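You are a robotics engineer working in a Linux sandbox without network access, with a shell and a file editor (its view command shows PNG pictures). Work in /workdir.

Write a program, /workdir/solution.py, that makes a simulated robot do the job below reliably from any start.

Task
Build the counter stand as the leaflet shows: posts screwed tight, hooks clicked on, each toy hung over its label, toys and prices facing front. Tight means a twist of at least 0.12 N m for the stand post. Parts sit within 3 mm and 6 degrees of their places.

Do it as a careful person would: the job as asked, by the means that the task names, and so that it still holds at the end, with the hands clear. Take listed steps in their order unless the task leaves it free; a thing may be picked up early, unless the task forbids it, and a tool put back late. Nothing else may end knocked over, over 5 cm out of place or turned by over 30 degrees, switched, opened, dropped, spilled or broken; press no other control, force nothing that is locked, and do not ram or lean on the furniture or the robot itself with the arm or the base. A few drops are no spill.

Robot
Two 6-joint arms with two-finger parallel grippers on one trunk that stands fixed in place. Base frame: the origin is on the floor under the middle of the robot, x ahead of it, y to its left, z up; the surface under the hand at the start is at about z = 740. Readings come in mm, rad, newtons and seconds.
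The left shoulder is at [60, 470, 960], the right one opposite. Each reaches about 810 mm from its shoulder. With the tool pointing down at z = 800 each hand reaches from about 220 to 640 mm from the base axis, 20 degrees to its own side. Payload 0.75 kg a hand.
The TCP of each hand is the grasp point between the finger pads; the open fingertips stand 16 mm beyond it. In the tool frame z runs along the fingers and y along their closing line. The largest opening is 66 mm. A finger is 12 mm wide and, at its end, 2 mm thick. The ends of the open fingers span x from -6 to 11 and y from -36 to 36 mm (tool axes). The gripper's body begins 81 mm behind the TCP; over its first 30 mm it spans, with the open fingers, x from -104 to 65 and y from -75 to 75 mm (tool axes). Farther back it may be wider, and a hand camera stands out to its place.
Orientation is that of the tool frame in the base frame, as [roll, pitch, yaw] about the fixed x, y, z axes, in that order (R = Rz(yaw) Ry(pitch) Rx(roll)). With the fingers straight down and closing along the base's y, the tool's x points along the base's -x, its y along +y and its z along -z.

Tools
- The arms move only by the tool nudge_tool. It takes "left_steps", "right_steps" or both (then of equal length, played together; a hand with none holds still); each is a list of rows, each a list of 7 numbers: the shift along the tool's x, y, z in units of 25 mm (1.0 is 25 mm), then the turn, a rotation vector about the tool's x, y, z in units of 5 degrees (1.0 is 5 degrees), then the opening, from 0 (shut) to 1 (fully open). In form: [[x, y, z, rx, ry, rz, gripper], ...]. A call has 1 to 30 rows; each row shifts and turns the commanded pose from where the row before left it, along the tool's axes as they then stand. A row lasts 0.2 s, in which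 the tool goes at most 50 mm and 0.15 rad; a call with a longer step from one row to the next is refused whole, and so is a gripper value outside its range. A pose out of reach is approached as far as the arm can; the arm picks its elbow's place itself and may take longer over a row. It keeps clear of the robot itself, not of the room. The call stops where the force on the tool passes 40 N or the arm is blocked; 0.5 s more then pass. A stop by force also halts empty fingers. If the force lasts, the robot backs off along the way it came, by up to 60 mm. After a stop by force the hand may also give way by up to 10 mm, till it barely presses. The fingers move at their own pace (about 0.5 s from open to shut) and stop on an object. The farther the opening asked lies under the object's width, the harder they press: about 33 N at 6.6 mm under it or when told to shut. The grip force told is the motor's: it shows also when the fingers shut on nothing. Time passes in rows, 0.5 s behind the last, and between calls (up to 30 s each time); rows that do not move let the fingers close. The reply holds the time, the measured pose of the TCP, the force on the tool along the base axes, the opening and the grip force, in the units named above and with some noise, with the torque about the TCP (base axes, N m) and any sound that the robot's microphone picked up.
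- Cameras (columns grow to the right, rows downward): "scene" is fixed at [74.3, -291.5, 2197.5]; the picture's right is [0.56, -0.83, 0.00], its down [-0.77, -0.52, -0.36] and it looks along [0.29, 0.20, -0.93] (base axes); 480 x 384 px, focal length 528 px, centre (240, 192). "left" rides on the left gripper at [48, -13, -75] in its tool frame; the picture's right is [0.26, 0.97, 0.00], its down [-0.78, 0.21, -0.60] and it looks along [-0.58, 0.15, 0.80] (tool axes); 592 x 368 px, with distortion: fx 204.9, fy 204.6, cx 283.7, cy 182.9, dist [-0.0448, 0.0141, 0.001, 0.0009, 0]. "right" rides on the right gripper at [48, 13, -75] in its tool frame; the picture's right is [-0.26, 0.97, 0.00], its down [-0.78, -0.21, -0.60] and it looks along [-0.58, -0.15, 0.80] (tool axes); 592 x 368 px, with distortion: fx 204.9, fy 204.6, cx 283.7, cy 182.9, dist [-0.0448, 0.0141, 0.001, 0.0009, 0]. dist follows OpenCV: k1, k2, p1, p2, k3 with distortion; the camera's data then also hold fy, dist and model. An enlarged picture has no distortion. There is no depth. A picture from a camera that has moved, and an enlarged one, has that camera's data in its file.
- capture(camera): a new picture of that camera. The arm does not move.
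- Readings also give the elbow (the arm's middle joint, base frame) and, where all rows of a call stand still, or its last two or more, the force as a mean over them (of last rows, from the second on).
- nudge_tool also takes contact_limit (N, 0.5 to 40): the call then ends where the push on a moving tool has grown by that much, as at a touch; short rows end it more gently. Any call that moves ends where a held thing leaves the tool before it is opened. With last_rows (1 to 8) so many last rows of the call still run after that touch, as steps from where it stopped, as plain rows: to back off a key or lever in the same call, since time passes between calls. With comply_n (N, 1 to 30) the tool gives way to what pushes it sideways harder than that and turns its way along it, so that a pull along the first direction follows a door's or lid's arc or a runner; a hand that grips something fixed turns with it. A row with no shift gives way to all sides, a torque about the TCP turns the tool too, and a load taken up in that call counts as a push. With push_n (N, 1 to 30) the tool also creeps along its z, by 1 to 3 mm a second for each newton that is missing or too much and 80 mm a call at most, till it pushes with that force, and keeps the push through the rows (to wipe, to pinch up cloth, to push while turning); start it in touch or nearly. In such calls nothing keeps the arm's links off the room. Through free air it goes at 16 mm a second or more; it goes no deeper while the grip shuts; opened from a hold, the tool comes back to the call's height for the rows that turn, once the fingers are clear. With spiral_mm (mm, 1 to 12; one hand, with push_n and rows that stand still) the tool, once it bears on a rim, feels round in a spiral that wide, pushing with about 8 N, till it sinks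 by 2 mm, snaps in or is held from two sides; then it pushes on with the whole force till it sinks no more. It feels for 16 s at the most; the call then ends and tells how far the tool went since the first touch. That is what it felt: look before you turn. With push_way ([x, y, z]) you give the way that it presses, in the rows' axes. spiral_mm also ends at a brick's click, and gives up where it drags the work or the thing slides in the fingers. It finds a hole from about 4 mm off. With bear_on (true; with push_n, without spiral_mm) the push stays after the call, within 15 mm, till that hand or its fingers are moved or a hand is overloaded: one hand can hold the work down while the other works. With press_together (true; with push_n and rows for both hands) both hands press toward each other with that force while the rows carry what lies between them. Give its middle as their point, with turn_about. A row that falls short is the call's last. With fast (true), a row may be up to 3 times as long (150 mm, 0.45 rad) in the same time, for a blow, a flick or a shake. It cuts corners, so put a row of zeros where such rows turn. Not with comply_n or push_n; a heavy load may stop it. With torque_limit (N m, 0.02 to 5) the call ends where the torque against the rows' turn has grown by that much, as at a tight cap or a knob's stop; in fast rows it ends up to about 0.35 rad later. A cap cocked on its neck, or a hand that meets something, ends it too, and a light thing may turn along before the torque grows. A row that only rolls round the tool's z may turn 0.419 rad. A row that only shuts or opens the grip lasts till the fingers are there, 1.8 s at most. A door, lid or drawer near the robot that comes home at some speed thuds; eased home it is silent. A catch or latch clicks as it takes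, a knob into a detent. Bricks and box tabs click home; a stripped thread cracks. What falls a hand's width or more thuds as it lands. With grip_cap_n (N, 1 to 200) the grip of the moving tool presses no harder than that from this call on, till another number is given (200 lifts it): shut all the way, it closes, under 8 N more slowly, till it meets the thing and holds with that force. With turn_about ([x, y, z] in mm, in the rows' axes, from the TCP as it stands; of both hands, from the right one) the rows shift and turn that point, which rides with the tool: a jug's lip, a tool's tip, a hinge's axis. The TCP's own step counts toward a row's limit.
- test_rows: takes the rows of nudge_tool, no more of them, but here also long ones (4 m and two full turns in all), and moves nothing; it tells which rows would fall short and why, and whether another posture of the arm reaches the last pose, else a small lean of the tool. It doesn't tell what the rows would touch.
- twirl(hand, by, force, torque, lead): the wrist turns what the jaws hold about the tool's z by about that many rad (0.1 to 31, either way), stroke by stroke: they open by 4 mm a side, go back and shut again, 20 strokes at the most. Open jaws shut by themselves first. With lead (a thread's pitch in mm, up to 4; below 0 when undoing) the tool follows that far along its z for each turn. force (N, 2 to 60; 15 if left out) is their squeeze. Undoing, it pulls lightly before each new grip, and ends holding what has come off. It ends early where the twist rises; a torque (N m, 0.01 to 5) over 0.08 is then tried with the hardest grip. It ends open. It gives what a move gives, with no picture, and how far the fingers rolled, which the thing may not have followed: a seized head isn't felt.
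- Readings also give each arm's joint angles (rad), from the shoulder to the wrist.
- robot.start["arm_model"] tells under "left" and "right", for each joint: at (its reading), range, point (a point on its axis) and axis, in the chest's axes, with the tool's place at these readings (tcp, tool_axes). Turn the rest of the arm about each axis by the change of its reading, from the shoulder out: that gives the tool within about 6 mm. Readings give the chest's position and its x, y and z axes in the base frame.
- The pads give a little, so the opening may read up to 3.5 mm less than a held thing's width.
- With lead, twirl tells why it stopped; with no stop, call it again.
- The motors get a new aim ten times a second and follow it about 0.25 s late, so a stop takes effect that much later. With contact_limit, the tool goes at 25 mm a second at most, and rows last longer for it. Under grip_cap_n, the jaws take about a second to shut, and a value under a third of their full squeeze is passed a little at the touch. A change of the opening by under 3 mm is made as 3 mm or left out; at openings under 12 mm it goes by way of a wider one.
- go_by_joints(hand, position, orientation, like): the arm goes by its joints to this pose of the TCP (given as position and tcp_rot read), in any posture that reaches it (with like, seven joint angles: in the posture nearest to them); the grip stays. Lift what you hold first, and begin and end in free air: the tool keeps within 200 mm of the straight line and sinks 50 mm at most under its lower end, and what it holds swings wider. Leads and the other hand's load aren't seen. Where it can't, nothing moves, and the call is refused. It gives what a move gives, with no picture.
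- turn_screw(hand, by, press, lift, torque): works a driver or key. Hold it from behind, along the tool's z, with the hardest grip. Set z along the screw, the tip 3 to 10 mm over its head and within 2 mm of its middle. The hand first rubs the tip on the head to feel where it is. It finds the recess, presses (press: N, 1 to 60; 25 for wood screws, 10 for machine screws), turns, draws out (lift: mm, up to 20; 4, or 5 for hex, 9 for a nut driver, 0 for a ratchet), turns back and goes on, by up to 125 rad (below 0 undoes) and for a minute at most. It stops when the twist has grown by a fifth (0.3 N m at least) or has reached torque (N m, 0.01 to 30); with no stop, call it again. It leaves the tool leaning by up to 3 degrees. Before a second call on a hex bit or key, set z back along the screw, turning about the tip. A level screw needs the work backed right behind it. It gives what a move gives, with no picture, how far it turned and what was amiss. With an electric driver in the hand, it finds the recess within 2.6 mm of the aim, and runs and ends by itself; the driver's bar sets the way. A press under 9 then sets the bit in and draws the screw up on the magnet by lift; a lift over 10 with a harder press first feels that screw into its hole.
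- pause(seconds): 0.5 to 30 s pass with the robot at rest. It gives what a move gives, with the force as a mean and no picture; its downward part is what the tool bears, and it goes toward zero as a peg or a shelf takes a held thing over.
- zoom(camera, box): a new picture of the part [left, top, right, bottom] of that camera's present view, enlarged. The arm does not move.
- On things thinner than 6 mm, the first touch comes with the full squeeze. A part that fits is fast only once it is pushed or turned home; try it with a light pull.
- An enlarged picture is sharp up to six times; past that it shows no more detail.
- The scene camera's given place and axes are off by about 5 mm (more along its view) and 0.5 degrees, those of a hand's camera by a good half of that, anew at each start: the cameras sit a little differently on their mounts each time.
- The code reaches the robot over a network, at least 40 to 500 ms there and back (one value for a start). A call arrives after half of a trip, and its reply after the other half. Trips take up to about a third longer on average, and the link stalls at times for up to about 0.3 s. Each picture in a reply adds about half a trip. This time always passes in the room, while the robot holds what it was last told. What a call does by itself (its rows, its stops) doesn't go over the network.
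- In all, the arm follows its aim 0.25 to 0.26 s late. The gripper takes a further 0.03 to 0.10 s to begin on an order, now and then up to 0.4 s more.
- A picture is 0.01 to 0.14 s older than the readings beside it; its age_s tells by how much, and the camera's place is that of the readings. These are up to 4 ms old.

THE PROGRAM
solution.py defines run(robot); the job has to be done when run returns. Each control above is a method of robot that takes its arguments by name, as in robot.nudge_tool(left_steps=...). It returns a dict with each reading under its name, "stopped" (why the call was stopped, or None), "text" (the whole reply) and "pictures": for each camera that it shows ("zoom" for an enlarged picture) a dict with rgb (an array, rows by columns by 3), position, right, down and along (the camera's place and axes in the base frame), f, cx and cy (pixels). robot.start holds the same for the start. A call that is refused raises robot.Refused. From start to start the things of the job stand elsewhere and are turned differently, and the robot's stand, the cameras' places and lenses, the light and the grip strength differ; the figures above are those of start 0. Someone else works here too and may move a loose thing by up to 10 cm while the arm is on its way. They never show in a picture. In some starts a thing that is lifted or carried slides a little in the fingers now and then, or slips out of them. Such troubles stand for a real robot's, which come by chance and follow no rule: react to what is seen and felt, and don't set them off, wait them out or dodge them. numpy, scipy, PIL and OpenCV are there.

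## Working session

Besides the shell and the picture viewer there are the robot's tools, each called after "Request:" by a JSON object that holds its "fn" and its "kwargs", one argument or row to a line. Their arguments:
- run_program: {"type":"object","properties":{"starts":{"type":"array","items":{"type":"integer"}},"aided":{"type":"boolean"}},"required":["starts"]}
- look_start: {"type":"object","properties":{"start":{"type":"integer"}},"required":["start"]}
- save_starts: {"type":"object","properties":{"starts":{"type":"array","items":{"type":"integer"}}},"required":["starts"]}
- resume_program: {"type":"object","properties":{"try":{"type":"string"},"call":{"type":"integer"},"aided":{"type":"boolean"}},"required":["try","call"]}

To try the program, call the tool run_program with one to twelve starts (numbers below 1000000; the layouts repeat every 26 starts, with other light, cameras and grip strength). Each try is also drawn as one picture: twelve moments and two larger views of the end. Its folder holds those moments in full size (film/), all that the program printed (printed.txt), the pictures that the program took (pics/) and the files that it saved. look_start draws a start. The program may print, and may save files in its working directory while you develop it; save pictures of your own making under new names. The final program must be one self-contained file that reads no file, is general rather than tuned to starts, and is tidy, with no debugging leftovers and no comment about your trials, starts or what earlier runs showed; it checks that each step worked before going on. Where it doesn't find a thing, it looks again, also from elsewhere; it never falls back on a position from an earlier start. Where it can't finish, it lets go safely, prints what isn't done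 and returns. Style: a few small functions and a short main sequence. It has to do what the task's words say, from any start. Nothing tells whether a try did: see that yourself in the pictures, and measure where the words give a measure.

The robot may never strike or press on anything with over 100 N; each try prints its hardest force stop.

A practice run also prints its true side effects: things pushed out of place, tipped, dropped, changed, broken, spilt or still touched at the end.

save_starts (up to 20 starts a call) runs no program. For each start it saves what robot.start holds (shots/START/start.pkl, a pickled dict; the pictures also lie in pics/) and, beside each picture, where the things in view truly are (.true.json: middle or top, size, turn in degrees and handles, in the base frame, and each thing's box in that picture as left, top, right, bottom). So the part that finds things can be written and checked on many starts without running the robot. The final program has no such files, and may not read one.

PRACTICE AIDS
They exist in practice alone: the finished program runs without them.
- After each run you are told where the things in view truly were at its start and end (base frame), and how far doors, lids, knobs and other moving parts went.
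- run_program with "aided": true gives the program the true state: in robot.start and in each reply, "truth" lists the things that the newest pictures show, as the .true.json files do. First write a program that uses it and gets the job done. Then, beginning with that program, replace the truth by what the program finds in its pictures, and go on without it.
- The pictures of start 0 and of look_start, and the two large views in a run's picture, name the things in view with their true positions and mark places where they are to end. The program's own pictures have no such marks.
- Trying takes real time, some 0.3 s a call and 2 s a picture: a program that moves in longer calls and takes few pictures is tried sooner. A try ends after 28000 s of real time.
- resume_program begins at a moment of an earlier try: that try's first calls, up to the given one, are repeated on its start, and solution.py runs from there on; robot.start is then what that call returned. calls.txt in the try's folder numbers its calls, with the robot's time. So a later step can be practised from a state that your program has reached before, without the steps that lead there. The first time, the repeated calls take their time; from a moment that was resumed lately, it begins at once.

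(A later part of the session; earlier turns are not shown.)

```bash
cd /workdir && cat src/85* src/87* src/90*
```

```text
# ------------------------------------------------------------------------------------------- screwing and clicking

THREAD = 3 * 2 * np.pi
BIT = 6 * DEG
SHAFT, FOOT = 20, 28
OPENINGS = {SHAFT: 33, FOOT: 37}


def longest_swing(arm, post, width):
    """Tool poses, given from the base, of the longest clockwise swing round a post where it is so wide."""
    orbit = post.seat @ pose(turn=-np.arange(120)[:, None, None] * BIT * Z) @ POSTS.grips[0, POSTS.widths == width]
    tools, obstacles = post.host.pose @ orbit, arm.world.obstacles(post)
    fine = arm.effort([tools[:-1], tools[1:], tools[1:] @ BACK], obstacles, OPENINGS[width], 1.5) < np.inf
    runs = np.array(list(itertools.accumulate(fine, lambda run, good: (run + 1) * good, initial=0 * fine[0])))
    end, grip = np.unravel_index(runs.argmax(), runs.shape)
    return orbit[end + 1 - runs.max():end + 1, grip][:36]


def reach_round(world, post, width):
    """Brings the hand that can swing the farthest round a post. Returns its arm and the swing."""
    arm, swing = max(((arm, longest_swing(arm, post, width)) for arm in world.arms), key=lambda pair: len(pair[1]))
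    note('SWING', width, len(swing), arm.side, swing[:1, 2, 3].round(), round(turn_of(post.pose)[2] / DEG))  # DEV
    if len(swing) < 3:
        raise NoWay("no hand has room to turn the post")
    arm.other.park()
    reach_for(arm, world.base, swing[0], OPENINGS[width])
    return arm, swing


def stroke(arm, post, swing, width):
    """Grips a post, turns it through a swing and goes back. Returns the width, twist and squeeze at the far end."""
    base = post.host
    arm.settle(base.pose @ swing[0], within=1.8)
    arm.grip(0)
    arm.follow(np.vstack([arm.goal, arm.solve(base.pose @ swing[1:])]), 25, free=False)
    felt = arm.width, arm.moment[2], arm.squeeze
    note('FELT', round(post.turned / DEG), *felt)  # DEV
    arm.grip(OPENINGS[width])
    base.loosen(4 * NUDGE, post.pose)
    arm.world.glimpse(base)
    arm.follow(np.vstack([arm.joints, arm.solve(base.pose @ swing[-2::-1])]), free=False)
    return felt


def tighten(arm, post, swing, width):
    """Makes short strokes till the fingers are felt to slip on the post. Returns how hard they squeezed."""
    middle, felt = max(len(swing) // 2 - 2, 0), np.zeros((0, 3))
    arm.follow(np.vstack([arm.joints, arm.solve(post.host.pose @ swing[:middle + 1])]), free=False)
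    for _ in range(20):
        felt = np.vstack([felt, stroke(arm, post, swing[middle:middle + 4], width)])
        felt = felt[felt[:, 0] > width - 1.8]
        if len(felt) >= 7 and felt[-5:, 1].mean() > 0.07:
            break
    arm.glide(arm.tool.pose @ BACK, free=False)
    if len(felt) < 7:
        raise Mishap("the fingers lose the post")
    return felt[:, 2].mean()


def screw_tight(world, post):
    """Screws a post down by its shaft. Weak fingers slip there too soon, so they finish at its wider foot."""
    arm, swing = reach_round(world, post, SHAFT)
    for _ in range(int((THREAD - post.turned) / BIT / (len(swing) - 1)) + 4):
        if post.turned < THREAD and stroke(arm, post, swing, SHAFT)[0] > 0.6 * SHAFT:
            post.turned += (len(swing) - 1) * BIT
    if tighten(arm, post, swing, SHAFT) < 24:
        try:
            arm, swing = reach_round(world, post, FOOT)
            tighten(arm, post, swing, FOOT)
        except NoWay:
            print("No hand gets at the foot of a post, so it may not be quite tight.")
    if post.turned < THREAD or not looks_seated(world, post, 2.6):
        post.turned = min(post.turned, THREAD / 3)
        raise Mishap("the post is not down on the base")


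def click_on(world, hook):
    """Pushes a hook's clip straight down with the shut fingertips, till it is heard to snap."""
    leans = pose(turn=box(*2 * [np.arange(-45, 46, 15) * DEG], [0]))[:, None]
    ways = np.vstack(pose(3 * Z) @ leans @ facing(0 * Z, -Z, compass(4)) @ pose((-3.5, 0, -15.5)))
    tools = hook.pose @ ways
    costs = np.array([arm.effort(drop_way(40, 7)[:, None] @ tools, world.obstacles(), 0)
                      for arm in world.arms]) + 8 * tools[:, 2, 2]
    if costs.min() == np.inf:
        raise NoWay("no hand gets at the hook's clip")
    side, way = np.unravel_index(costs.argmin(), costs.shape)
    arm, way = world.arms[side], ways[way]
    arm.other.park()
    arm.grip(0)
    arm.travel(arm.solve(pose(40 * Z) @ hook.pose @ way))
    for force in (17, 22, 27):
        arm.settle(pose(10 * Z) @ hook.pose @ way, within=2)
        world.look(arm.camera, hook.pose[:3, 3], 70, hook.host, hook)
        arm.settle(pose(6 * Z) @ hook.pose @ way)
        arm.glide(pose(-2 * Z) @ hook.pose @ way, 5, free=False)
        arm.press(-force * Z, hook.pose[:3, 3], 0.7)
        note('PUSH', force, arm.force, 'snap' in world.heard)  # DEV
        arm.glide(pose(40 * Z) @ hook.pose @ way, free=False)
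        if "snap" in world.heard:
            return
    raise Mishap("the hook does not click on")


# ----------------------------------------------------------------------------------- making room, moving the base

def pull_of(stud, shift):
    """How the base, which rubs on the table, moves when it is pulled a little way by a stud."""
    turn = np.cross(stud, shift) / (stud @ stud + 170 ** 2)
    return screw(np.r_[shift - np.cross(turn, stud), turn])


HANDLES = box(STUDS, [42], [0])
PULLS = np.array([pull_of(stud, 25 * way) for way in compass(16) for stud in HANDLES])
RIM = Shape([box(both(192), both(68), (0, 4))]).balls(14) + [0, 0, 4, 0]
WRISTS_AT_HEADER = box(both(174), [42], [411])


def reach_to(bases, points):
    """How far points of the base are from the nearer shoulder."""
    return norm(apply(bases, points)[..., None, :] - SHOULDERS, axis=-1).min(-1)


def bad_for_posts(bases):
    """How far, in mm, poses of the base are from facing the robot with both studs in easy reach."""
    turn = np.arctan2(bases[..., 1, 1], bases[..., 0, 1])
    excess = [170 * abs(turn) - 35, 460 - bases[..., 0, 3], reach_to(bases, HANDLES).max(-1) - 700]
    return norm(np.maximum(excess, 0), axis=0)


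def bad_for_header(bases):
    return 3 * np.maximum(reach_to(bases, WRISTS_AT_HEADER).min(-1) - 565, 0)


def awkwardness(bases):
    return np.hypot(bad_for_posts(bases), bad_for_header(bases))


def set_aside(world, part, reserved=()):
    note('ASIDE', part.name, part.middle)  # DEV
    put_down(pick(world, part, 0), part, reserved)
    locate(world, part)


def make_room(world, bases):
    """Sets aside the parts that the base would meet in these poses, and those that the stand would bar off."""
    reserved = [*((BASE, base) for base in bases), *world.stand_to_be(bases[-1])]
    fixtures = world.obstacles(world.base, *world.parts)
    for part in sorted(world.loose_parts, key=lambda part: -part.middle[2]):
        gap = clearance(moved(part.pose, part.kind.balls), reserved)
        costs = pick_costs(world, part, [(part.shape, part.pose), *fixtures, *world.stand_to_be(bases[-1], part)])[0]
        if gap < 3 and len(bases) > 1 or costs.min() > 9 + pick_costs(world, part, fixtures)[0].min():
            attempt(world, set_aside, part, reserved)


def plan_tow(world, barred):
    """A row of PULLS that takes the base to a handier place, past the racks and by few loose parts.

    No pull begins near one of the `barred` places.
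    """
    fixtures, loose = world.obstacles(world.base, *world.parts)[1:], [(part.shape, part.pose) for part in world.loose_parts]
    bases, costs, plans, cheapest = world.base.pose[None], np.zeros(1), np.zeros((1, 0), "i1"), np.full(128 ** 3, np.inf)
    best, tight = (awkwardness(bases)[0] - 15, []), min(clearance(moved(bases[0], RIM), fixtures) - 1, 0)
    while len(bases):
        old, pull = np.divmod(np.arange(len(bases) * len(PULLS)), len(PULLS))
        before, bases, plans = bases[old], bases[old] @ PULLS[pull], np.c_[plans[old], pull.astype("i1")]
        reach = reach_to(np.array([before, bases]), HANDLES).max(0)
        for place in barred:
            reach[norm(apply(before, HANDLES) - place, axis=2) < 40] = np.inf
        reach = reach[np.arange(len(pull)), pull % 2]
        costs = costs[old] + 1 + 3 * (plans[:, -2:].sum(1) % 2) + np.interp(reach, (700, 770, 771), (0, 3, 999))
        cells = np.c_[bases[:, :2, 3] / 11, np.arctan2(bases[:, 0, 0], bases[:, 1, 0]) / 0.06].round().astype(int)
        cells, order = cells % 128 @ 128 ** np.arange(3), np.argsort(costs)
        kept = order[np.unique(cells[order], return_index=True)[1]]
        kept = kept[costs[kept] < np.minimum(cheapest[cells[kept]] - 10, best[0])]
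        kept = kept[np.argsort(costs[kept] + awkwardness(bases[kept]) / 4)[:1000]]
        if not len(kept):
            break
        cheapest[cells[kept]], bases, plans = costs[kept], bases[kept], plans[kept]
        hard, soft = (clearance(moved(bases, RIM), things) for things in (fixtures, loose))
        costs = costs[kept] + 10 * np.exp(-hard.clip(0) / 5) + 999 * (hard < tight) + 6 * np.exp(-soft.clip(0) / 5)
        totals = costs + awkwardness(bases) + 10 * np.exp(-np.minimum(hard, soft).clip(0) / 15)
        best = min(best, (totals.min(), plans[totals.argmin()].tolist()))
    return best[1]


def towed(base, pulls):
    return np.array(list(itertools.accumulate(PULLS[pulls], np.matmul, initial=base.pose)))


def tow(world, pulls):
    """Takes the base by a stud, or by the post on it, and makes the first few of some pulls."""
    base, post = world.base, world.parts[pulls[0] % 2]
    pulls = list(itertools.takewhile(lambda pull: pull % 2 == pulls[0] % 2, pulls[:4]))
    places = apply(towed(base, pulls), post.seat[:3, 3])
    height, width, tilts = (50, 20, (20, 35, 50)) if post.done else (8, 8, (30, 36, 45, 60, 75, 90))
    grips = np.array([grip for grip, _, _ in pinches(height * Z, Y, X, tilts, width, depth=width / 2 + 1)])
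    grips = np.vstack(post.seat @ POST.turns[:, None] @ grips)
    tools, opening = pose(places - places[0])[:, None] @ base.pose @ grips, opening_for(width + 4)
    costs = np.array([[arm.effort([tools[0] @ BACK, *tools[:count + 1], tools[count] @ BACK], world.obstacles(*world.stand), opening, 4)
                       + arm.effort([tools[0] @ BACK, tools[0]], world.obstacles(base, post), opening, 4) - 2 * count
                       for count in range(1, len(tools))] for arm in world.arms]) + 3 * grips[:, 2, 2]
    note('TOW', pulls, costs.min().round(1), base.pose[:2, 3], round(turn_of(base.pose)[2] / DEG))  # DEV
    if costs.min() == np.inf:
        raise NoWay("no hand gets at the base")
    side, last, grip = np.unravel_index(costs.argmin(), costs.shape)
    arm = world.arms[side]
    arm.other.park()
    reach_for(arm, base, grips[grip], opening)
    arm.grip(0)
    for pull, shift in zip(pulls[:last + 1], np.diff(places, axis=0)):
        if arm.width > width - 3.5:
            arm.glide(pose(shift) @ arm.poses(arm.goal)[6], 8, free=False)
            base.relabel(PULLS[pull])
            base.loosen(scatter((2, 2, 0), (0, 0, 1.5)), base.pose @ post.seat)
    let_go(arm, width)
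    locate(world, base)


def place_base(world):
    """Tows the base to a handier place, as far as there is room."""
    barred = []
    for _ in range(30):
        if not (pulls := plan_tow(world, barred)):
            return
        make_room(world, towed(world.base, pulls))
        if not any(attempt(world, tow, pulls) for _ in range(2)):
            barred.append(apply(world.base.pose, HANDLES[pulls[0] % 2]))
# --------------------------------------------------------------------------------------------------------- the job

PATIENCE = 7


def lay_out(world):
    """Lists the things on the table, each part with its seat."""
    part = functools.partial(Part, world.belief)
    base = world.base = Body(world.belief, "base", BASE)
    posts = [part(2, "post", POSTS, base, pose((x, 42, 12))) for x in STUDS]
    bar = part(3, "bar", BARS, base, pose((0, 42, 154)), posts)
    hooks = [part(4, "hook", HOOKS, bar, pose((x, -11.75, 22), 1.5 * DEG * X)) for x in SLOTS]
    hanging = pose((0, -38, -13), 6 * DEG * X) @ pose(-47 * Z)
    cards = [part(step, "toy card", CARDS, hook, hanging) for step, hook in zip((5, 5, 6, 6), hooks)]
    prices = [part(7, "price holder", PRICES, hook, pose((0, -81.35, 13.2))) for hook in hooks]
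    header = part(8, "header", HEADERS, base, pose((0, 42, 208)), [*posts, bar])
    leaflet, *racks = Body(world.belief, "leaflet", LEAFLET), *(Body(world.belief, "rack", rack) for rack in RACKS)
    world.parts = [*posts, bar, *hooks, *cards, *prices, header]
    world.bodies = [base, leaflet, header, bar, *racks, *posts, *cards, *prices, *hooks]


def explore(world):
    world.wanted.update(world.bodies)
    for arm in world.arms:
        with contextlib.suppress(NoWay):
            arm.glide(pose(max(1100 - arm.tool.pose[2, 3], 20) * Z) @ arm.tool.pose, free=False)
    locate(world, world.base)
    calibrate(world, 430, [(-0.3, 0.4, 1), (-0.7, 0.1, 1), (-0.3, 0.8, 1)])
    find(world, [body for body in world.bodies if not body.known])


def next_part(world):
    """The part whose turn it is. Each card is first given to the hook over its label."""
    hooks, cards = ([part for part in world.parts if part.kind is kind] for kind in (HOOKS, CARDS))
    looks = [card.looks[0] * np.ones(len(hooks)) for card in cards]
    for card, slot in zip(cards, linear_sum_assignment(looks, maximize=True)[1]):
        card.host, card.step = hooks[slot], 5 + slot // 2
    ready = [part for part in world.parts if not part.done and part.tries < PATIENCE
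             and all(mate is world.base or mate.done for mate in part.mates)]
    return min(ready, default=None, key=lambda part: (
        not world.holder(part), part.step, part.tries // 2, world.bodies.index(part.host)))


def install(world, part):
    """Gets a part from wherever it is into its seat, and fastens it."""
    if part.parent is not part.host:
        if not part.known:
            locate(world, part)
        arm = carry_to_seat(world.holder(part) or pick(world, part, costs_to_go(world, part)), part)
        world.heard = ""
        set_in(arm, part)
    if not part.turned:
        check_seated(world, part)
    if part.kind is POSTS:
        screw_tight(world, part)
    if part.kind is HOOKS:
        click_on(world, part)
    part.put(part.host, part.seat, scatter((1, 0.3, 0.3), (1.5, 1, 1)) if part.kind is HOOKS else scatter(0.2, 0.15))
    part.done = True


def assemble(world, last_step):
    while (part := next_part(world)) and part.step <= last_step:
        checkpoint(world, str(DBG.n)); note('INSTALL', part.name, world.parts.index(part), part.tries)  # DEV
        if attempt(world, install, part):
            continue
        part.tries += 1
        neighbours = sorted(set(world.loose_parts) - {part}, key=lambda other: norm(other.middle - part.middle))
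        if world.holder(part) and part.tries in (4, PATIENCE):
            attempt(world, lambda world: put_down(world.holder(part), part))
        elif part in world.loose_parts and part.tries in (3, 5) and neighbours and norm(neighbours[0].middle - part.middle) < 130:
            attempt(world, set_aside, neighbours[0])


def build(world):
    if bad_for_posts(world.base.pose) > 45:
        place_base(world)
    attempt(world, calibrate, 240, [(-1, 0.2, 1), (-0.6, 1, 0.6), (-1, -0.3, 0.5), (0, 0, 1), (-1, 0.5, 0.4)])
    make_room(world, [world.base.pose])
    assemble(world, 7)
    if bad_for_header(world.base.pose) > 60:
        place_base(world)
    assemble(world, 8)
    for part in [part for part in world.parts if part.done and part.kind in (CARDS, PRICES)]:
        attempt(world, check_seated, part)
    assemble(world, 8)


def run(robot):
    world = World(robot)
    lay_out(world)
    if any(attempt(world, explore) for _ in range(3)):
        checkpoint(world, 'seen'); report(world)  # DEV
        build(world)
    for arm in world.arms:
        attempt(world, lambda _: arm.park())
    missing = [part.name for part in world.parts if not part.done]
    print("Not done: " + ", ".join(missing) if missing else "The stand is built.")
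```

```bash
cd /workdir && cat src/60* src/65*; cat lg
```

```text
# ------------------------------------------------------------------------------------------------------- the world

class World:
    """The robot and all that is known about the table."""

    def __init__(self, robot):
        self.robot, self.belief, self.heard = robot, Belief(), ""
        self.base, self.parts, self.bodies, self.wanted = None, [], [], set()
        self.arms = [Arm(self, side) for side in ("left", "right")]
        self.scene = Camera(self.belief, "scene", robot.start["pictures"]["scene"])

    def call(self, control, **arguments):
        try:
            reply = getattr(self.robot, control)(**arguments)
        except self.robot.Refused as refusal:
            raise Mishap(str(refusal)) from refusal
        if "left_position" in reply:
            self.heard += reply["text"]
            for arm in self.arms:
                arm.read(reply)
        return reply

    @property
    def stand(self):
        """The base and the parts that sit on it."""
        return [self.base, *(part for part in self.parts if part.parent is part.host)]

    @property
    def loose_parts(self):
        return [part for part in self.parts if part.known and not part.parent]

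    def things(self, *without):
        return [(body.shape, body.pose) for body in self.bodies if body.known and body not in without]

    def stand_to_be(self, base, before=None):
        """The shapes and poses of the stand on a base, when it is finished or as it is before some part is added."""
        parts = [part for part in self.parts if not before or part.step <= before.step and part is not before]
        return [(body.shape, base @ body.home) for body in (self.base, *parts)]

    def obstacles(self, *without):
        heights = [body.shape.high[2] - body.shape.low[2] for body in self.wanted if not body.known]
        return FURNITURE + self.things(*without) + [(UNEXPLORED, pose(height * Z)) for height in sorted(heights)[-1:]]

    def screens(self, camera, *without):
        arms = [part for arm in self.arms for part in arm.shapes() if arm is not camera.arm or part[0] is not PALM]
        return [(shape, np.eye(4)) for shape in TRUNK] + self.things(*without) + arms

    def snap(self, camera, centre, radius):
        """An enlarged picture of what lies within `radius` of `centre`."""
        seen = apply(inv(camera.pose), centre)
        depth = max(seen[2], 10)
        share = np.clip(radius * camera.focal * norm(seen) / depth ** 2 / camera.size[1], 1 / 12, 1 / 2)
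        half = camera.size * share
        return self.zoom(camera, np.clip(seen[:2] / depth * camera.focal + camera.centre, half, camera.size - half), half)

    def zoom(self, camera, pixel, half):
        data = self.call("zoom", camera=camera.name, box=np.r_[pixel - half, pixel + half].tolist())["pictures"]["zoom"]
        if camera.arm:
            camera.arm.bend_to(camera_pose(data) @ inv(camera.told))
        return Picture(data)

    def match(self, camera, picture, body):
        """Fits a body to a fresh picture. Returns the fit, what may hide the body, and the news for the filter."""
        expected, cov, jacobian = body.seen_from(camera)
        about, back = adjoint(pose(body.shape.middle)), inv(camera.pose)
        cov = 1.5 * cov + about @ scatter(0.7, 0.25) @ about.T
        screens = [(KNUCKLES, body.pose)] if body.shape is FINGERTIPS else self.screens(camera, body)
        screens = [(shape, back @ placed) for shape, placed in screens]
        fit = picture.fit(body.shape, expected, cov, screens)
        return fit, screens, (jacobian, fit.weight, (fit.weight + inv(cov)) @ twist_of(inv(expected) @ fit.pose))

    def measure(self, camera, picture, body, least=0.5):
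        """Takes in a body's pose and returns how much of its outline shows; 0 if it is not where it should be."""
        fit, screens, news = self.match(camera, picture, body)
        if fit.share < least or fit.surprise > 30:
            return 0
        self.belief.update(*news)
        body.read_print(picture, fit.pose, screens)
        return fit.share

    def look(self, camera, centre, radius, *bodies):
        picture = self.snap(camera, centre, radius)
        return [self.measure(camera, picture, body) for body in bodies]

    def glimpse(self, body):
        """Whether any camera, from where it is, sees the body where it should be."""
        cameras = [camera for camera in (self.scene, *(arm.camera for arm in self.arms)) if camera.covers(body.middle)]
        return any(self.measure(camera, self.snap(camera, body.middle, body.shape.radius + 20), body, 0.58)
                   for camera in cameras)

    def holder(self, part):
        return next((arm for arm in self.arms if arm.held is part), None)

    def free_arm(self, place):
        """The empty arm that is nearest to a place."""
        return min(self.arms, key=lambda arm: (arm.held is not None, norm(arm.shoulder[:3, 3] - place)))

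    def lookouts(self, arm, spots, wanted, distance, kept_free):
        """Yields joint angles at which an arm's camera sees the spots, from about that direction and distance."""
        centre, count = spots.mean(0), 2000
        ways = unit(unit(wanted) + RANDOM.normal(0, 1, (count, 3)) * RANDOM.random((count, 1)))
        distances = distance * np.exp(RANDOM.normal(0.15, 0.35, count))
        eyes, aside = centre + ways * distances[:, None], RANDOM.normal(-0.38 * X, (0.06, 0.13, 0), (count, 3))
        cameras = facing(eyes, -ways, RANDOM.normal(0, 1, (count, 3))) @ pose(turn=aside)
        joints = arm.solve(cameras @ inv(arm.camera.local))
        costs = 3 * norm(ways - unit(wanted), axis=1) + 2 * abs(np.log(distances / distance))
        order = np.argsort(costs + 0.4 * norm(joints - arm.joints, axis=1))
        order, obstacles = order[leeway(joints[order]) > 0.05], arm.obstacles()
        screens = [part for part in obstacles if part[0].distance(apply(inv(part[1]), spots)).min() > 7]
        for some in map(np.array, itertools.batched(order, 20)):
            for k in some[arm.room(joints[some], [*obstacles, *kept_free], WIDEST) > 28]:
                if hidden(spots, eyes[k], screens).mean() < 0.25:
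                    yield joints[k]

    def view(self, arm, spots, wanted, distance, kept_free=()):
        for joints in itertools.islice(self.lookouts(arm, np.atleast_2d(spots), wanted, distance, kept_free), 3):
            with contextlib.suppress(NoWay):
                arm.travel(joints)
                return arm.open_to(WIDEST)
        raise NoWay(f"the {arm.side} camera finds no place to look from")
# -------------------------------------------------------------------------------------------- searching the table

WORKPLACE = (200, -580), (830, 700)


def tiles(low, high, side):
    """The middles of tiles, at most so wide, that cover a stretch of the table."""
    return box(*(np.linspace(a, b, 1 + 2 * int(np.ceil((b - a) / side)))[1::2] for a, b in zip(low, high)), [TABLE])


class PlanView(Picture):
    """A stretch of the table as a camera would see it looking straight down, stitched at 1 mm a pixel."""

    def __init__(self, world, camera, low, high):
        self.pose, self.stretch = facing(camera.pose[:3, 3], -Z, -X), (low, high)
        low, high = np.subtract(low, (50, 130)), np.add(high, 130)
        size = (high - low)[::-1].astype(int)
        on_table = np.array([[0, -1, high[0]], [-1, 0, high[1]], [0, 0, TABLE], [0, 0, 1]])
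        total = np.zeros((*size[::-1], 4), "f4")
        for spot in filter(camera.covers, tiles(low, high, 320)):
            picture = world.snap(camera, spot, 230)
            weight = np.outer(*(np.hanning(count) for count in picture.size[::-1]))[..., None] ** 2
            lens = np.r_[np.c_[np.eye(2) * picture.focal, picture.centre], [Z]]
            total += cv2.warpPerspective(np.dstack([picture.rgb * weight, weight]).astype("f4"),
                                         lens @ inv(camera.pose)[:3] @ on_table, size,
                                         flags=cv2.WARP_INVERSE_MAP | cv2.INTER_LINEAR)
        x, y, z = np.r_[high, TABLE] - self.pose[:3, 3]
        super().__init__({"rgb": (total[..., :3] / (total[..., 3:] + 1e-20)).astype("u1"), "f": -z, "cx": y + 0.5,
                          "cy": x + 0.5})
        colour = np.log(cv2.GaussianBlur(self.rgb.astype("f4"), (0, 0), 0.8) + 8)
        self.taken = self.covered(world.screens(camera, *world.bodies)) | (total[..., 3] == 0)
        self.learn_colours(colour - colour.mean(2, keepdims=True))
        for thing in world.things():
            self.explain(*thing)

    def learn_colours(self, chroma):
        """Takes the commonest colour for the table's, and what lies beyond the table for hidden."""
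        sample = RANDOM.choice(chroma[~self.taken], 1000)
        alike = norm(sample[:, None] - sample, axis=2) < 0.05
        self.tint = 1.41 * norm(chroma - sample[alike[alike.sum(1).argmax()]].mean(0), axis=2)
        table = cv2.erode((self.tint < 0.09).astype("u1"), np.ones((7, 7)))
        self.taken |= cv2.fillConvexPoly(table, cv2.convexHull(cv2.findNonZero(table)), 1) == 0

    def covered(self, screens):
        """Which pixels the screens (shape, pose in the room) take up."""
        pixels = np.dstack(np.meshgrid(*((np.arange(n // 4) + 0.5) * n / (n // 4) - 0.5 for n in self.size)))
        points = apply(self.pose, np.insert(np.vstack(pixels) - self.centre, 2, self.focal, 1))
        mask = hidden(points, self.pose[:3, 3], screens, 4).reshape(pixels.shape[:2])
        return cv2.resize(mask.astype("f4"), self.size) > 0.4

    def likeness(self, shape):
        return (0.5 + np.minimum(self.tint - shape.tint[0], shape.tint[1] - self.tint) / 0.08).clip(0, 1)

    def explain(self, shape, placed):
        """Marks the pixels of a known thing, but not pale things that lie on a rack."""
        covered = self.covered([(shape, placed)])
        inner = cv2.erode(covered.astype("u1"), np.ones((17, 17))) * (shape in RACKS)
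        self.taken |= covered & (self.tint > np.where(inner, WARM[0], PALE[0]))

    def evidence(self, shape, scale):
        """The edge maps, followed by a map of what may be the shape and one of what may be something else."""
        inside = 255 * self.likeness(shape)
        layers = np.dstack([inside, 255 - inside, 0 * inside]).astype("u1")
        layers[self.taken] = 110, 230, 255
        layers = cv2.resize(layers, None, fx=1 / scale, fy=1 / scale, interpolation=cv2.INTER_AREA)
        inside, outside, _ = cv2.split(cv2.dilate(layers, np.ones((3, 3))))
        return np.r_[np.where(layers[..., 2] > 200, self.edges(scale) // 2 + 60, self.edges(scale)), [inside, outside]]

    def rate(self, windows, scale, shape, placed):
        """(score, pose) by the edges on a shape's outline and the colours on both sides of it."""
        eye = inv(placed)[:3, 3]
        points, ways = shape.outline(eye, 130 if scale > 1 else 250)
        beside = points + unit(np.cross(ways, points - eye)) * np.resize([-6, 1.4, 6, -1.4], (len(points), 1))
        on = shape.hides(2 * beside - eye, eye, 0)
        score, placed = self.slide(windows, scale, placed, (points, self.directions(placed, points, ways)),
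                                   (beside[on], -2), (beside[~on], -1))
        return score * min(0.45 + 2 * on.mean(), 1), placed

    def proposals(self, shape):
        """(score, pose in the view) of the shape in each way that it can rest, at its best place in each tile."""
        scale, results = int(np.clip(shape.radius / 40, 2, 6)), []
        maps = self.evidence(shape, scale)
        for rest in shape.rests:
            corners = apply(rest, np.vstack(shape.ends))
            side = np.clip(7 * scale * (self.focal / corners[:, 2].max() - 1), 50, 220)
            circle = 2 * np.pi / (len(shape.turns) if rest[2, 2] > 0.99 else 1)
            yaws = np.arange(0, circle, 2.5 * scale / norm(corners[:, :2], axis=1).max())
            windows = windows_on(maps, int(side / 2 / scale) + 2)
            results += [self.rate(windows, scale, shape, placed) for placed in
                        np.vstack(inv(self.pose) @ pose(tiles(*self.stretch, side), yaws[:, None, None] * Z) @ rest)]
        return sorted(results, key=lambda result: -result[0])

    def candidates(self, body, things, least):
        """Yields, for one place after another, the poses in which a body like this one may lie there."""
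        shape, eye, back = body.shape, self.pose[:3, 3], inv(self.pose)
        left = [(1, back @ placed @ slot) for rack, placed in things for slot in STOWED.get((rack, shape), ())]
        left += self.proposals(shape)
        screens = [(CARD, back @ pose(6 * Z) @ placed) for thing, placed in things if thing is CARD]
        for _ in range(20):
            if not left or left[0][0] < least:
                return
            places = self.project(apply(np.array([placed for _, placed in left]), shape.middle))
            near, best, poses = norm(places - places[0], axis=1) < shape.radius / 2.5, left[0][0], []
            for score, placed in itertools.compress(left, near):
                if score > 0.8 * best and len(poses) < 6 and all(shape.mismatch(placed, other) > 0.4 for other in poses):
                    poses.append(placed)
            stowed = best == 1
            left = left[1:] if stowed else list(itertools.compress(left, ~near))
            for _ in range(0 if stowed else 2):
                poses = [self.fit(shape, placed, body.doubt(self.pose @ placed, eye), screens).pose for placed in poses]
            windows = windows_on(self.evidence(shape, 1), 5 if stowed else 1)
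            scores = [self.rate(windows, 1, shape, placed)[0] for placed in poses]
            note('CAND', body.name, round(best, 2), np.round(scores, 2), apply(self.pose @ poses[0], shape.middle).round())  # DEV
            if max(scores) > (0.25 if stowed else least):
                yield [self.pose @ poses[k] for k in np.argsort(scores)[::-1]]


def confirm(world, body, poses, eye):
    """Looks closely, from two sides, whether a body lies in one of these poses."""
    shape, centre = body.shape, apply(poses[0], body.shape.middle)
    arm = world.free_arm(centre)
    arm.other.park()

    def merit(placed):
        body.put(None, placed, body.doubt(placed, eye))
        return world.match(arm.camera, picture, body)[0].merit

    body.looks, placed, shares = Body.looks, poses[0], []
    homeward, across = unit((arm.shoulder[:3, 3] - centre) * [1, 1, 0]), -arm.sign * Y
    while np.count_nonzero(shares) < 2:
        normal = placed[:3, np.argmin(shape.high - shape.low)]
        across = -across if abs(normal[2]) > 0.8 else -np.sign(normal @ across) * unit(normal * [1, 1, 0])
        spots = (centre + apply(placed, box(*zip(shape.low, shape.high)))) / 2
        world.view(arm, spots, 0.4 * homeward + 1.4 * across + 2 * Z + normal[2] * normal, 150 + shape.radius)
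        picture = world.snap(arm.camera, centre, shape.radius + 30)
        if not shares:
            placed = max(poses, key=merit) if len(poses) > 1 else placed
            body.put(None, placed, body.doubt(placed, eye))
        shares.append(world.measure(arm.camera, picture, body, 0.55 if shape is PRICE else 0.5))
        if shares.count(0) > len(shares) / 2:
            return False
    printed = {CARD: body.looks.any(), PRICE: body.looks.max() > 0.55 or abs(normal[2]) * sum(shares) > 1.7}.get(shape, True)
    twin = any(other.known and other.shape is shape and norm(other.middle - body.middle) < 8 for other in world.bodies)
    return printed and not twin and apply(body.pose, np.vstack(shape.ends))[:, 2].min() > TABLE - 10


def clear_view(world):
    """Takes the arms out of the scene camera's view of the table."""
    for arm in world.arms:
        arm.park()
    for arm in world.arms:
        with contextlib.suppress(NoWay):
            arm.duck(world.scene.pose[:3, 3], tiles(*WORKPLACE, 50))


def plan_views(world, near):
    """Yields views of the table: the scene camera's, and then those of the hands, beginning near a place."""
    clear_view(world)
    yield PlanView(world, world.scene, *WORKPLACE)
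    for spot in sorted(tiles(*WORKPLACE, 330), key=lambda spot: norm(spot - near)):
        arm = world.free_arm(spot)
        arm.other.park()
        with contextlib.suppress(NoWay):
            world.view(arm, spot, (-0.3, 0, 1), 430)
            yield PlanView(world, arm.camera, spot[:2] - 190, spot[:2] + 190)


def spot_in(world, view, bodies, least):
    """Looks in a plan view for some bodies of the same shape."""
    for poses in view.candidates(bodies[0], world.things(), least):
        with contextlib.suppress(NoWay):
            bodies[0].known = confirm(world, bodies[0], poses, view.pose[:3, 3])
        note('CONFIRM', bodies[0].name, bodies[0].known, bodies[0].middle)  # DEV
        if bodies[0].known:
            view.explain(bodies[0].shape, bodies.pop(0).pose)
        if not bodies:
            return


def find(world, bodies):
    """Searches the table for the bodies. Till they are found, the hands keep higher than they may stand."""
    for body in bodies:
        body.known = False
    world.wanted.update(bodies)
    try:
        for view in plan_views(world, bodies[0].middle):
            keep_plan(world, view)  # DEV
            for least, shape in itertools.product((0.53, 0.34), dict.fromkeys(body.shape for body in bodies)):
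                if missing := [body for body in bodies if body.shape is shape and not body.known]:
                    spot_in(world, view, missing, least - 0.15 if shape in (LEAFLET, BAR, *RACKS) else least)
            if all(body.known for body in bodies):
                return True
        return False
    finally:
        world.wanted -= set(bodies)


def locate(world, body):
    """Makes sure where a body is that may have moved."""
    body.loosen(scatter((3, 3, 0), (0, 0, 1)), pose(body.middle))
    if not (body.known and world.glimpse(body) or find(world, [body])):
        raise Mishap(f"the {body.name} is nowhere to be seen")


def calibrate(world, distance, ways):
    """Lets each hand look at the base from these directions, and at its own fingertips."""
    base = world.base
    for arm in world.arms:
        arm.other.park()
        for way in ways:
            with contextlib.suppress(NoWay):
                world.view(arm, apply(base.pose, box(both(100), both(40), [30])), np.multiply(way, [1, arm.sign, 1]), distance)
                world.look(arm.camera, base.middle, 70 + 0.4 * distance, base)
        world.measure(arm.camera, world.snap(arm.camera, arm.tool.pose[:3, 3], 45), arm.tips, 0.4)
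    clear_view(world)
    world.look(world.scene, base.middle, 220, base)
#!/bin/bash
# usage: lg RUN [regex] [width] [from] [to]
d=/workdir/runs/$1; [ -d $d ] || d=$(ls -d /workdir/runs/$1* | head -1)
sed -E -e 's/ +/ /g; s/\[ /[/g; s/\. / /g; s/ \]/]/g; s/-0([] ])/0\1/g; s/^\[([0-9]+) [0-9]+s c[0-9]+\]/\1/; s/ share//; s/ 0.00 sur 0.0 inno.*//' $d/log.txt | awk -v a=${4:-0} -v b=${5:-99999} '$1+0>=a && $1+0<=b' | grep -E "${2:-.}" | cut -c1-${3:-170}
```

```bash
cd /workdir && for s in 53 54 56 59 61 72 76 66 70; do echo == $s; grep -nE "INSTALL bar" runs/039_start$s/log.txt | head -2; done; ./lg 039_start53 'INSTALL|PICK|GRIP|HANDOVER|SEAT|STEP|SITS|MISHAP' 200 | sed -n 1,60p
```

```text
== 53
501:[486 1006s c43] INSTALL bar 2 0
623:[568 1142s c50] INSTALL bar 2 1
== 54
543:[532 1120s c44] INSTALL bar 2 0
726:[638 1264s c52] INSTALL bar 2 1
== 56
557:[555 1146s c44] INSTALL bar 2 0
688:[641 1271s c50] INSTALL bar 2 1
== 59
553:[539 1204s c50] INSTALL bar 2 0
775:[656 1365s c58] INSTALL bar 2 1
== 61
564:[541 1120s c52] INSTALL bar 2 0
685:[623 1254s c58] INSTALL bar 2 1
== 72
633:[635 1332s c50] INSTALL bar 2 0
755:[715 1476s c55] INSTALL bar 2 1
== 76
486:[462 1110s c45] INSTALL bar 2 0
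699:[567 1255s c51] INSTALL bar 2 1
== 66
681:[646 1365s c89] INSTALL bar 2 0
== 70
550:[552 1365s c44] INSTALL bar 2 0
181 INSTALL post 0 0
181 PICK post 0 0 14 7 1.8 79 [-2.22 0 55.83] [0.82 0 -0.57]
189 GRIP post 20 19.1 32.8
190 SEAT 0.4
206 STEP 1 ([[-0.5, -0.1, 3.9]], [0.7, 0.1, 0.3]) [-3.8 1.6 0.3]
210 SITS post ([[-0.7, 1.1, 3.6]], [1.5, 0.2, 0.5])
311 SITS post ([[-2.1, 0.1, 1.3]], [1.2, -0.3, 0.6])
311 INSTALL post 1 0
311 PICK post 0 0 14 16 7.5 129 [0 0 125.44] [0.64 0 -0.77]
319 GRIP post 20 19.1 33.2
320 SEAT inf
320 HANDOVER post 4.9 [16 16 16 16 16 16 16 16 17 16 16 16.] [1.08 -6.15 50.1] [-0.14 0.81 -0.57]
331 GRIP post 20 18.7 33.1
333 SEAT 0.9
355 STEP 1 ([[0.0, 0.1, 4.5]], [0.3, 0.0, 0.5]) [-4.3 -2.8 2.1]
359 SITS post ([[0.4, -0.1, 3.9]], [-0.4, -0.2, 0.6])
486 SITS post ([[0.1, 1.0, -0.9]], [0.3, 0.2, 0.6])
486 INSTALL bar 2 0
486 PICK bar 0 0 0 24 10.2 104 [-6.2 -11.75 18.79] [0.34 0 -0.94]
495 GRIP bar 3.5 3.6 33.0
496 SEAT inf
496 HANDOVER bar 8.7 [19 20 20 20 23 23 23 23 23 24 24 24.] [45.5 -19.25 11] [0 1 0.]
510 GRIP bar 22.0 21.6 33.0
512 SEAT 1.3
540 STEP 1 ([[-0.6, 0.1, 73.4], [-0.6, -1.4, 72.5]], [0.4, 0.2, -0.2]) [-7.2 -6.8 0.4]
543 STEP 1 ([[0.1, -1.3, 45.9], [-0.1, -2.1, 55.0]], [-1.6, -1.5, -0.2]) [-1.5 -3 -4.5]
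546 STEP 1 ([[0.2, -1.4, 36.5], [0.1, -2.7, 44.1]], [-2.2, -1.3, -0.2]) [3.1 2.1 -10.6]
559 MISHAP the right hand is held up [66.1, 20.5]
568 INSTALL bar 2 1
568 SEAT 1.3
583 MISHAP the right hand is held up [66.1, 25.9]
589 INSTALL bar 2 2
589 SEAT 1.3
604 MISHAP the right hand is held up [66.1, 22.0]
628 INSTALL bar 2 3
628 SEAT 1.5
650 MISHAP the bar does not show in the fingers [66.1, 14.0]
653 INSTALL bar 2 4
653 PICK bar 1 0 0 110 7.4 1 [86.43 -19.9 11] [-0.57 0.82 0]
659 MISHAP the bar is not where it was [66.1, 34.9]
661 INSTALL bar 2 5
683 PICK bar 0 0 0 0 inf 0 [-91.2 -11.75 18.79] [0.34 0 -0.94]
683 MISHAP no hand gets at the bar [66.1, 34.9]
686 INSTALL bar 2 6
686 PICK bar 0 0 0 0 inf 0 [-91.2 -11.75 18.79] [0.34 0 -0.94]
686 MISHAP no hand gets at the bar [66.1, 34.9]
687 PICK bar 0 0 0 0 inf 0 [-91.2 -11.75 18.79] [0.34 0 -0.94]
687 MISHAP no hand gets at the bar [66.1, 34.9]
688 PICK toy card 0 3 0 74 2.6 38 [22.5 0 55.5] [0 0 -1.]
698 GRIP toy card 1.6 2.5 32.8
792 MISHAP the toy card is nowhere to be seen [65.9, 66.1]
803 MISHAP the right hand is held up [65.9, 37.1]
815 MISHAP the right hand is held up [65.9, 37.1]
817 PICK bar 0 0 0 0 inf 0 [-91.2 -11.75 18.79] [0.34 0 -0.94]
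817 MISHAP no hand gets at the bar [65.9, 37.1]
818 MISHAP no hand gets at the base [65.9, 37.1]
819 MISHAP no hand gets at the base [65.9, 37.1]
```

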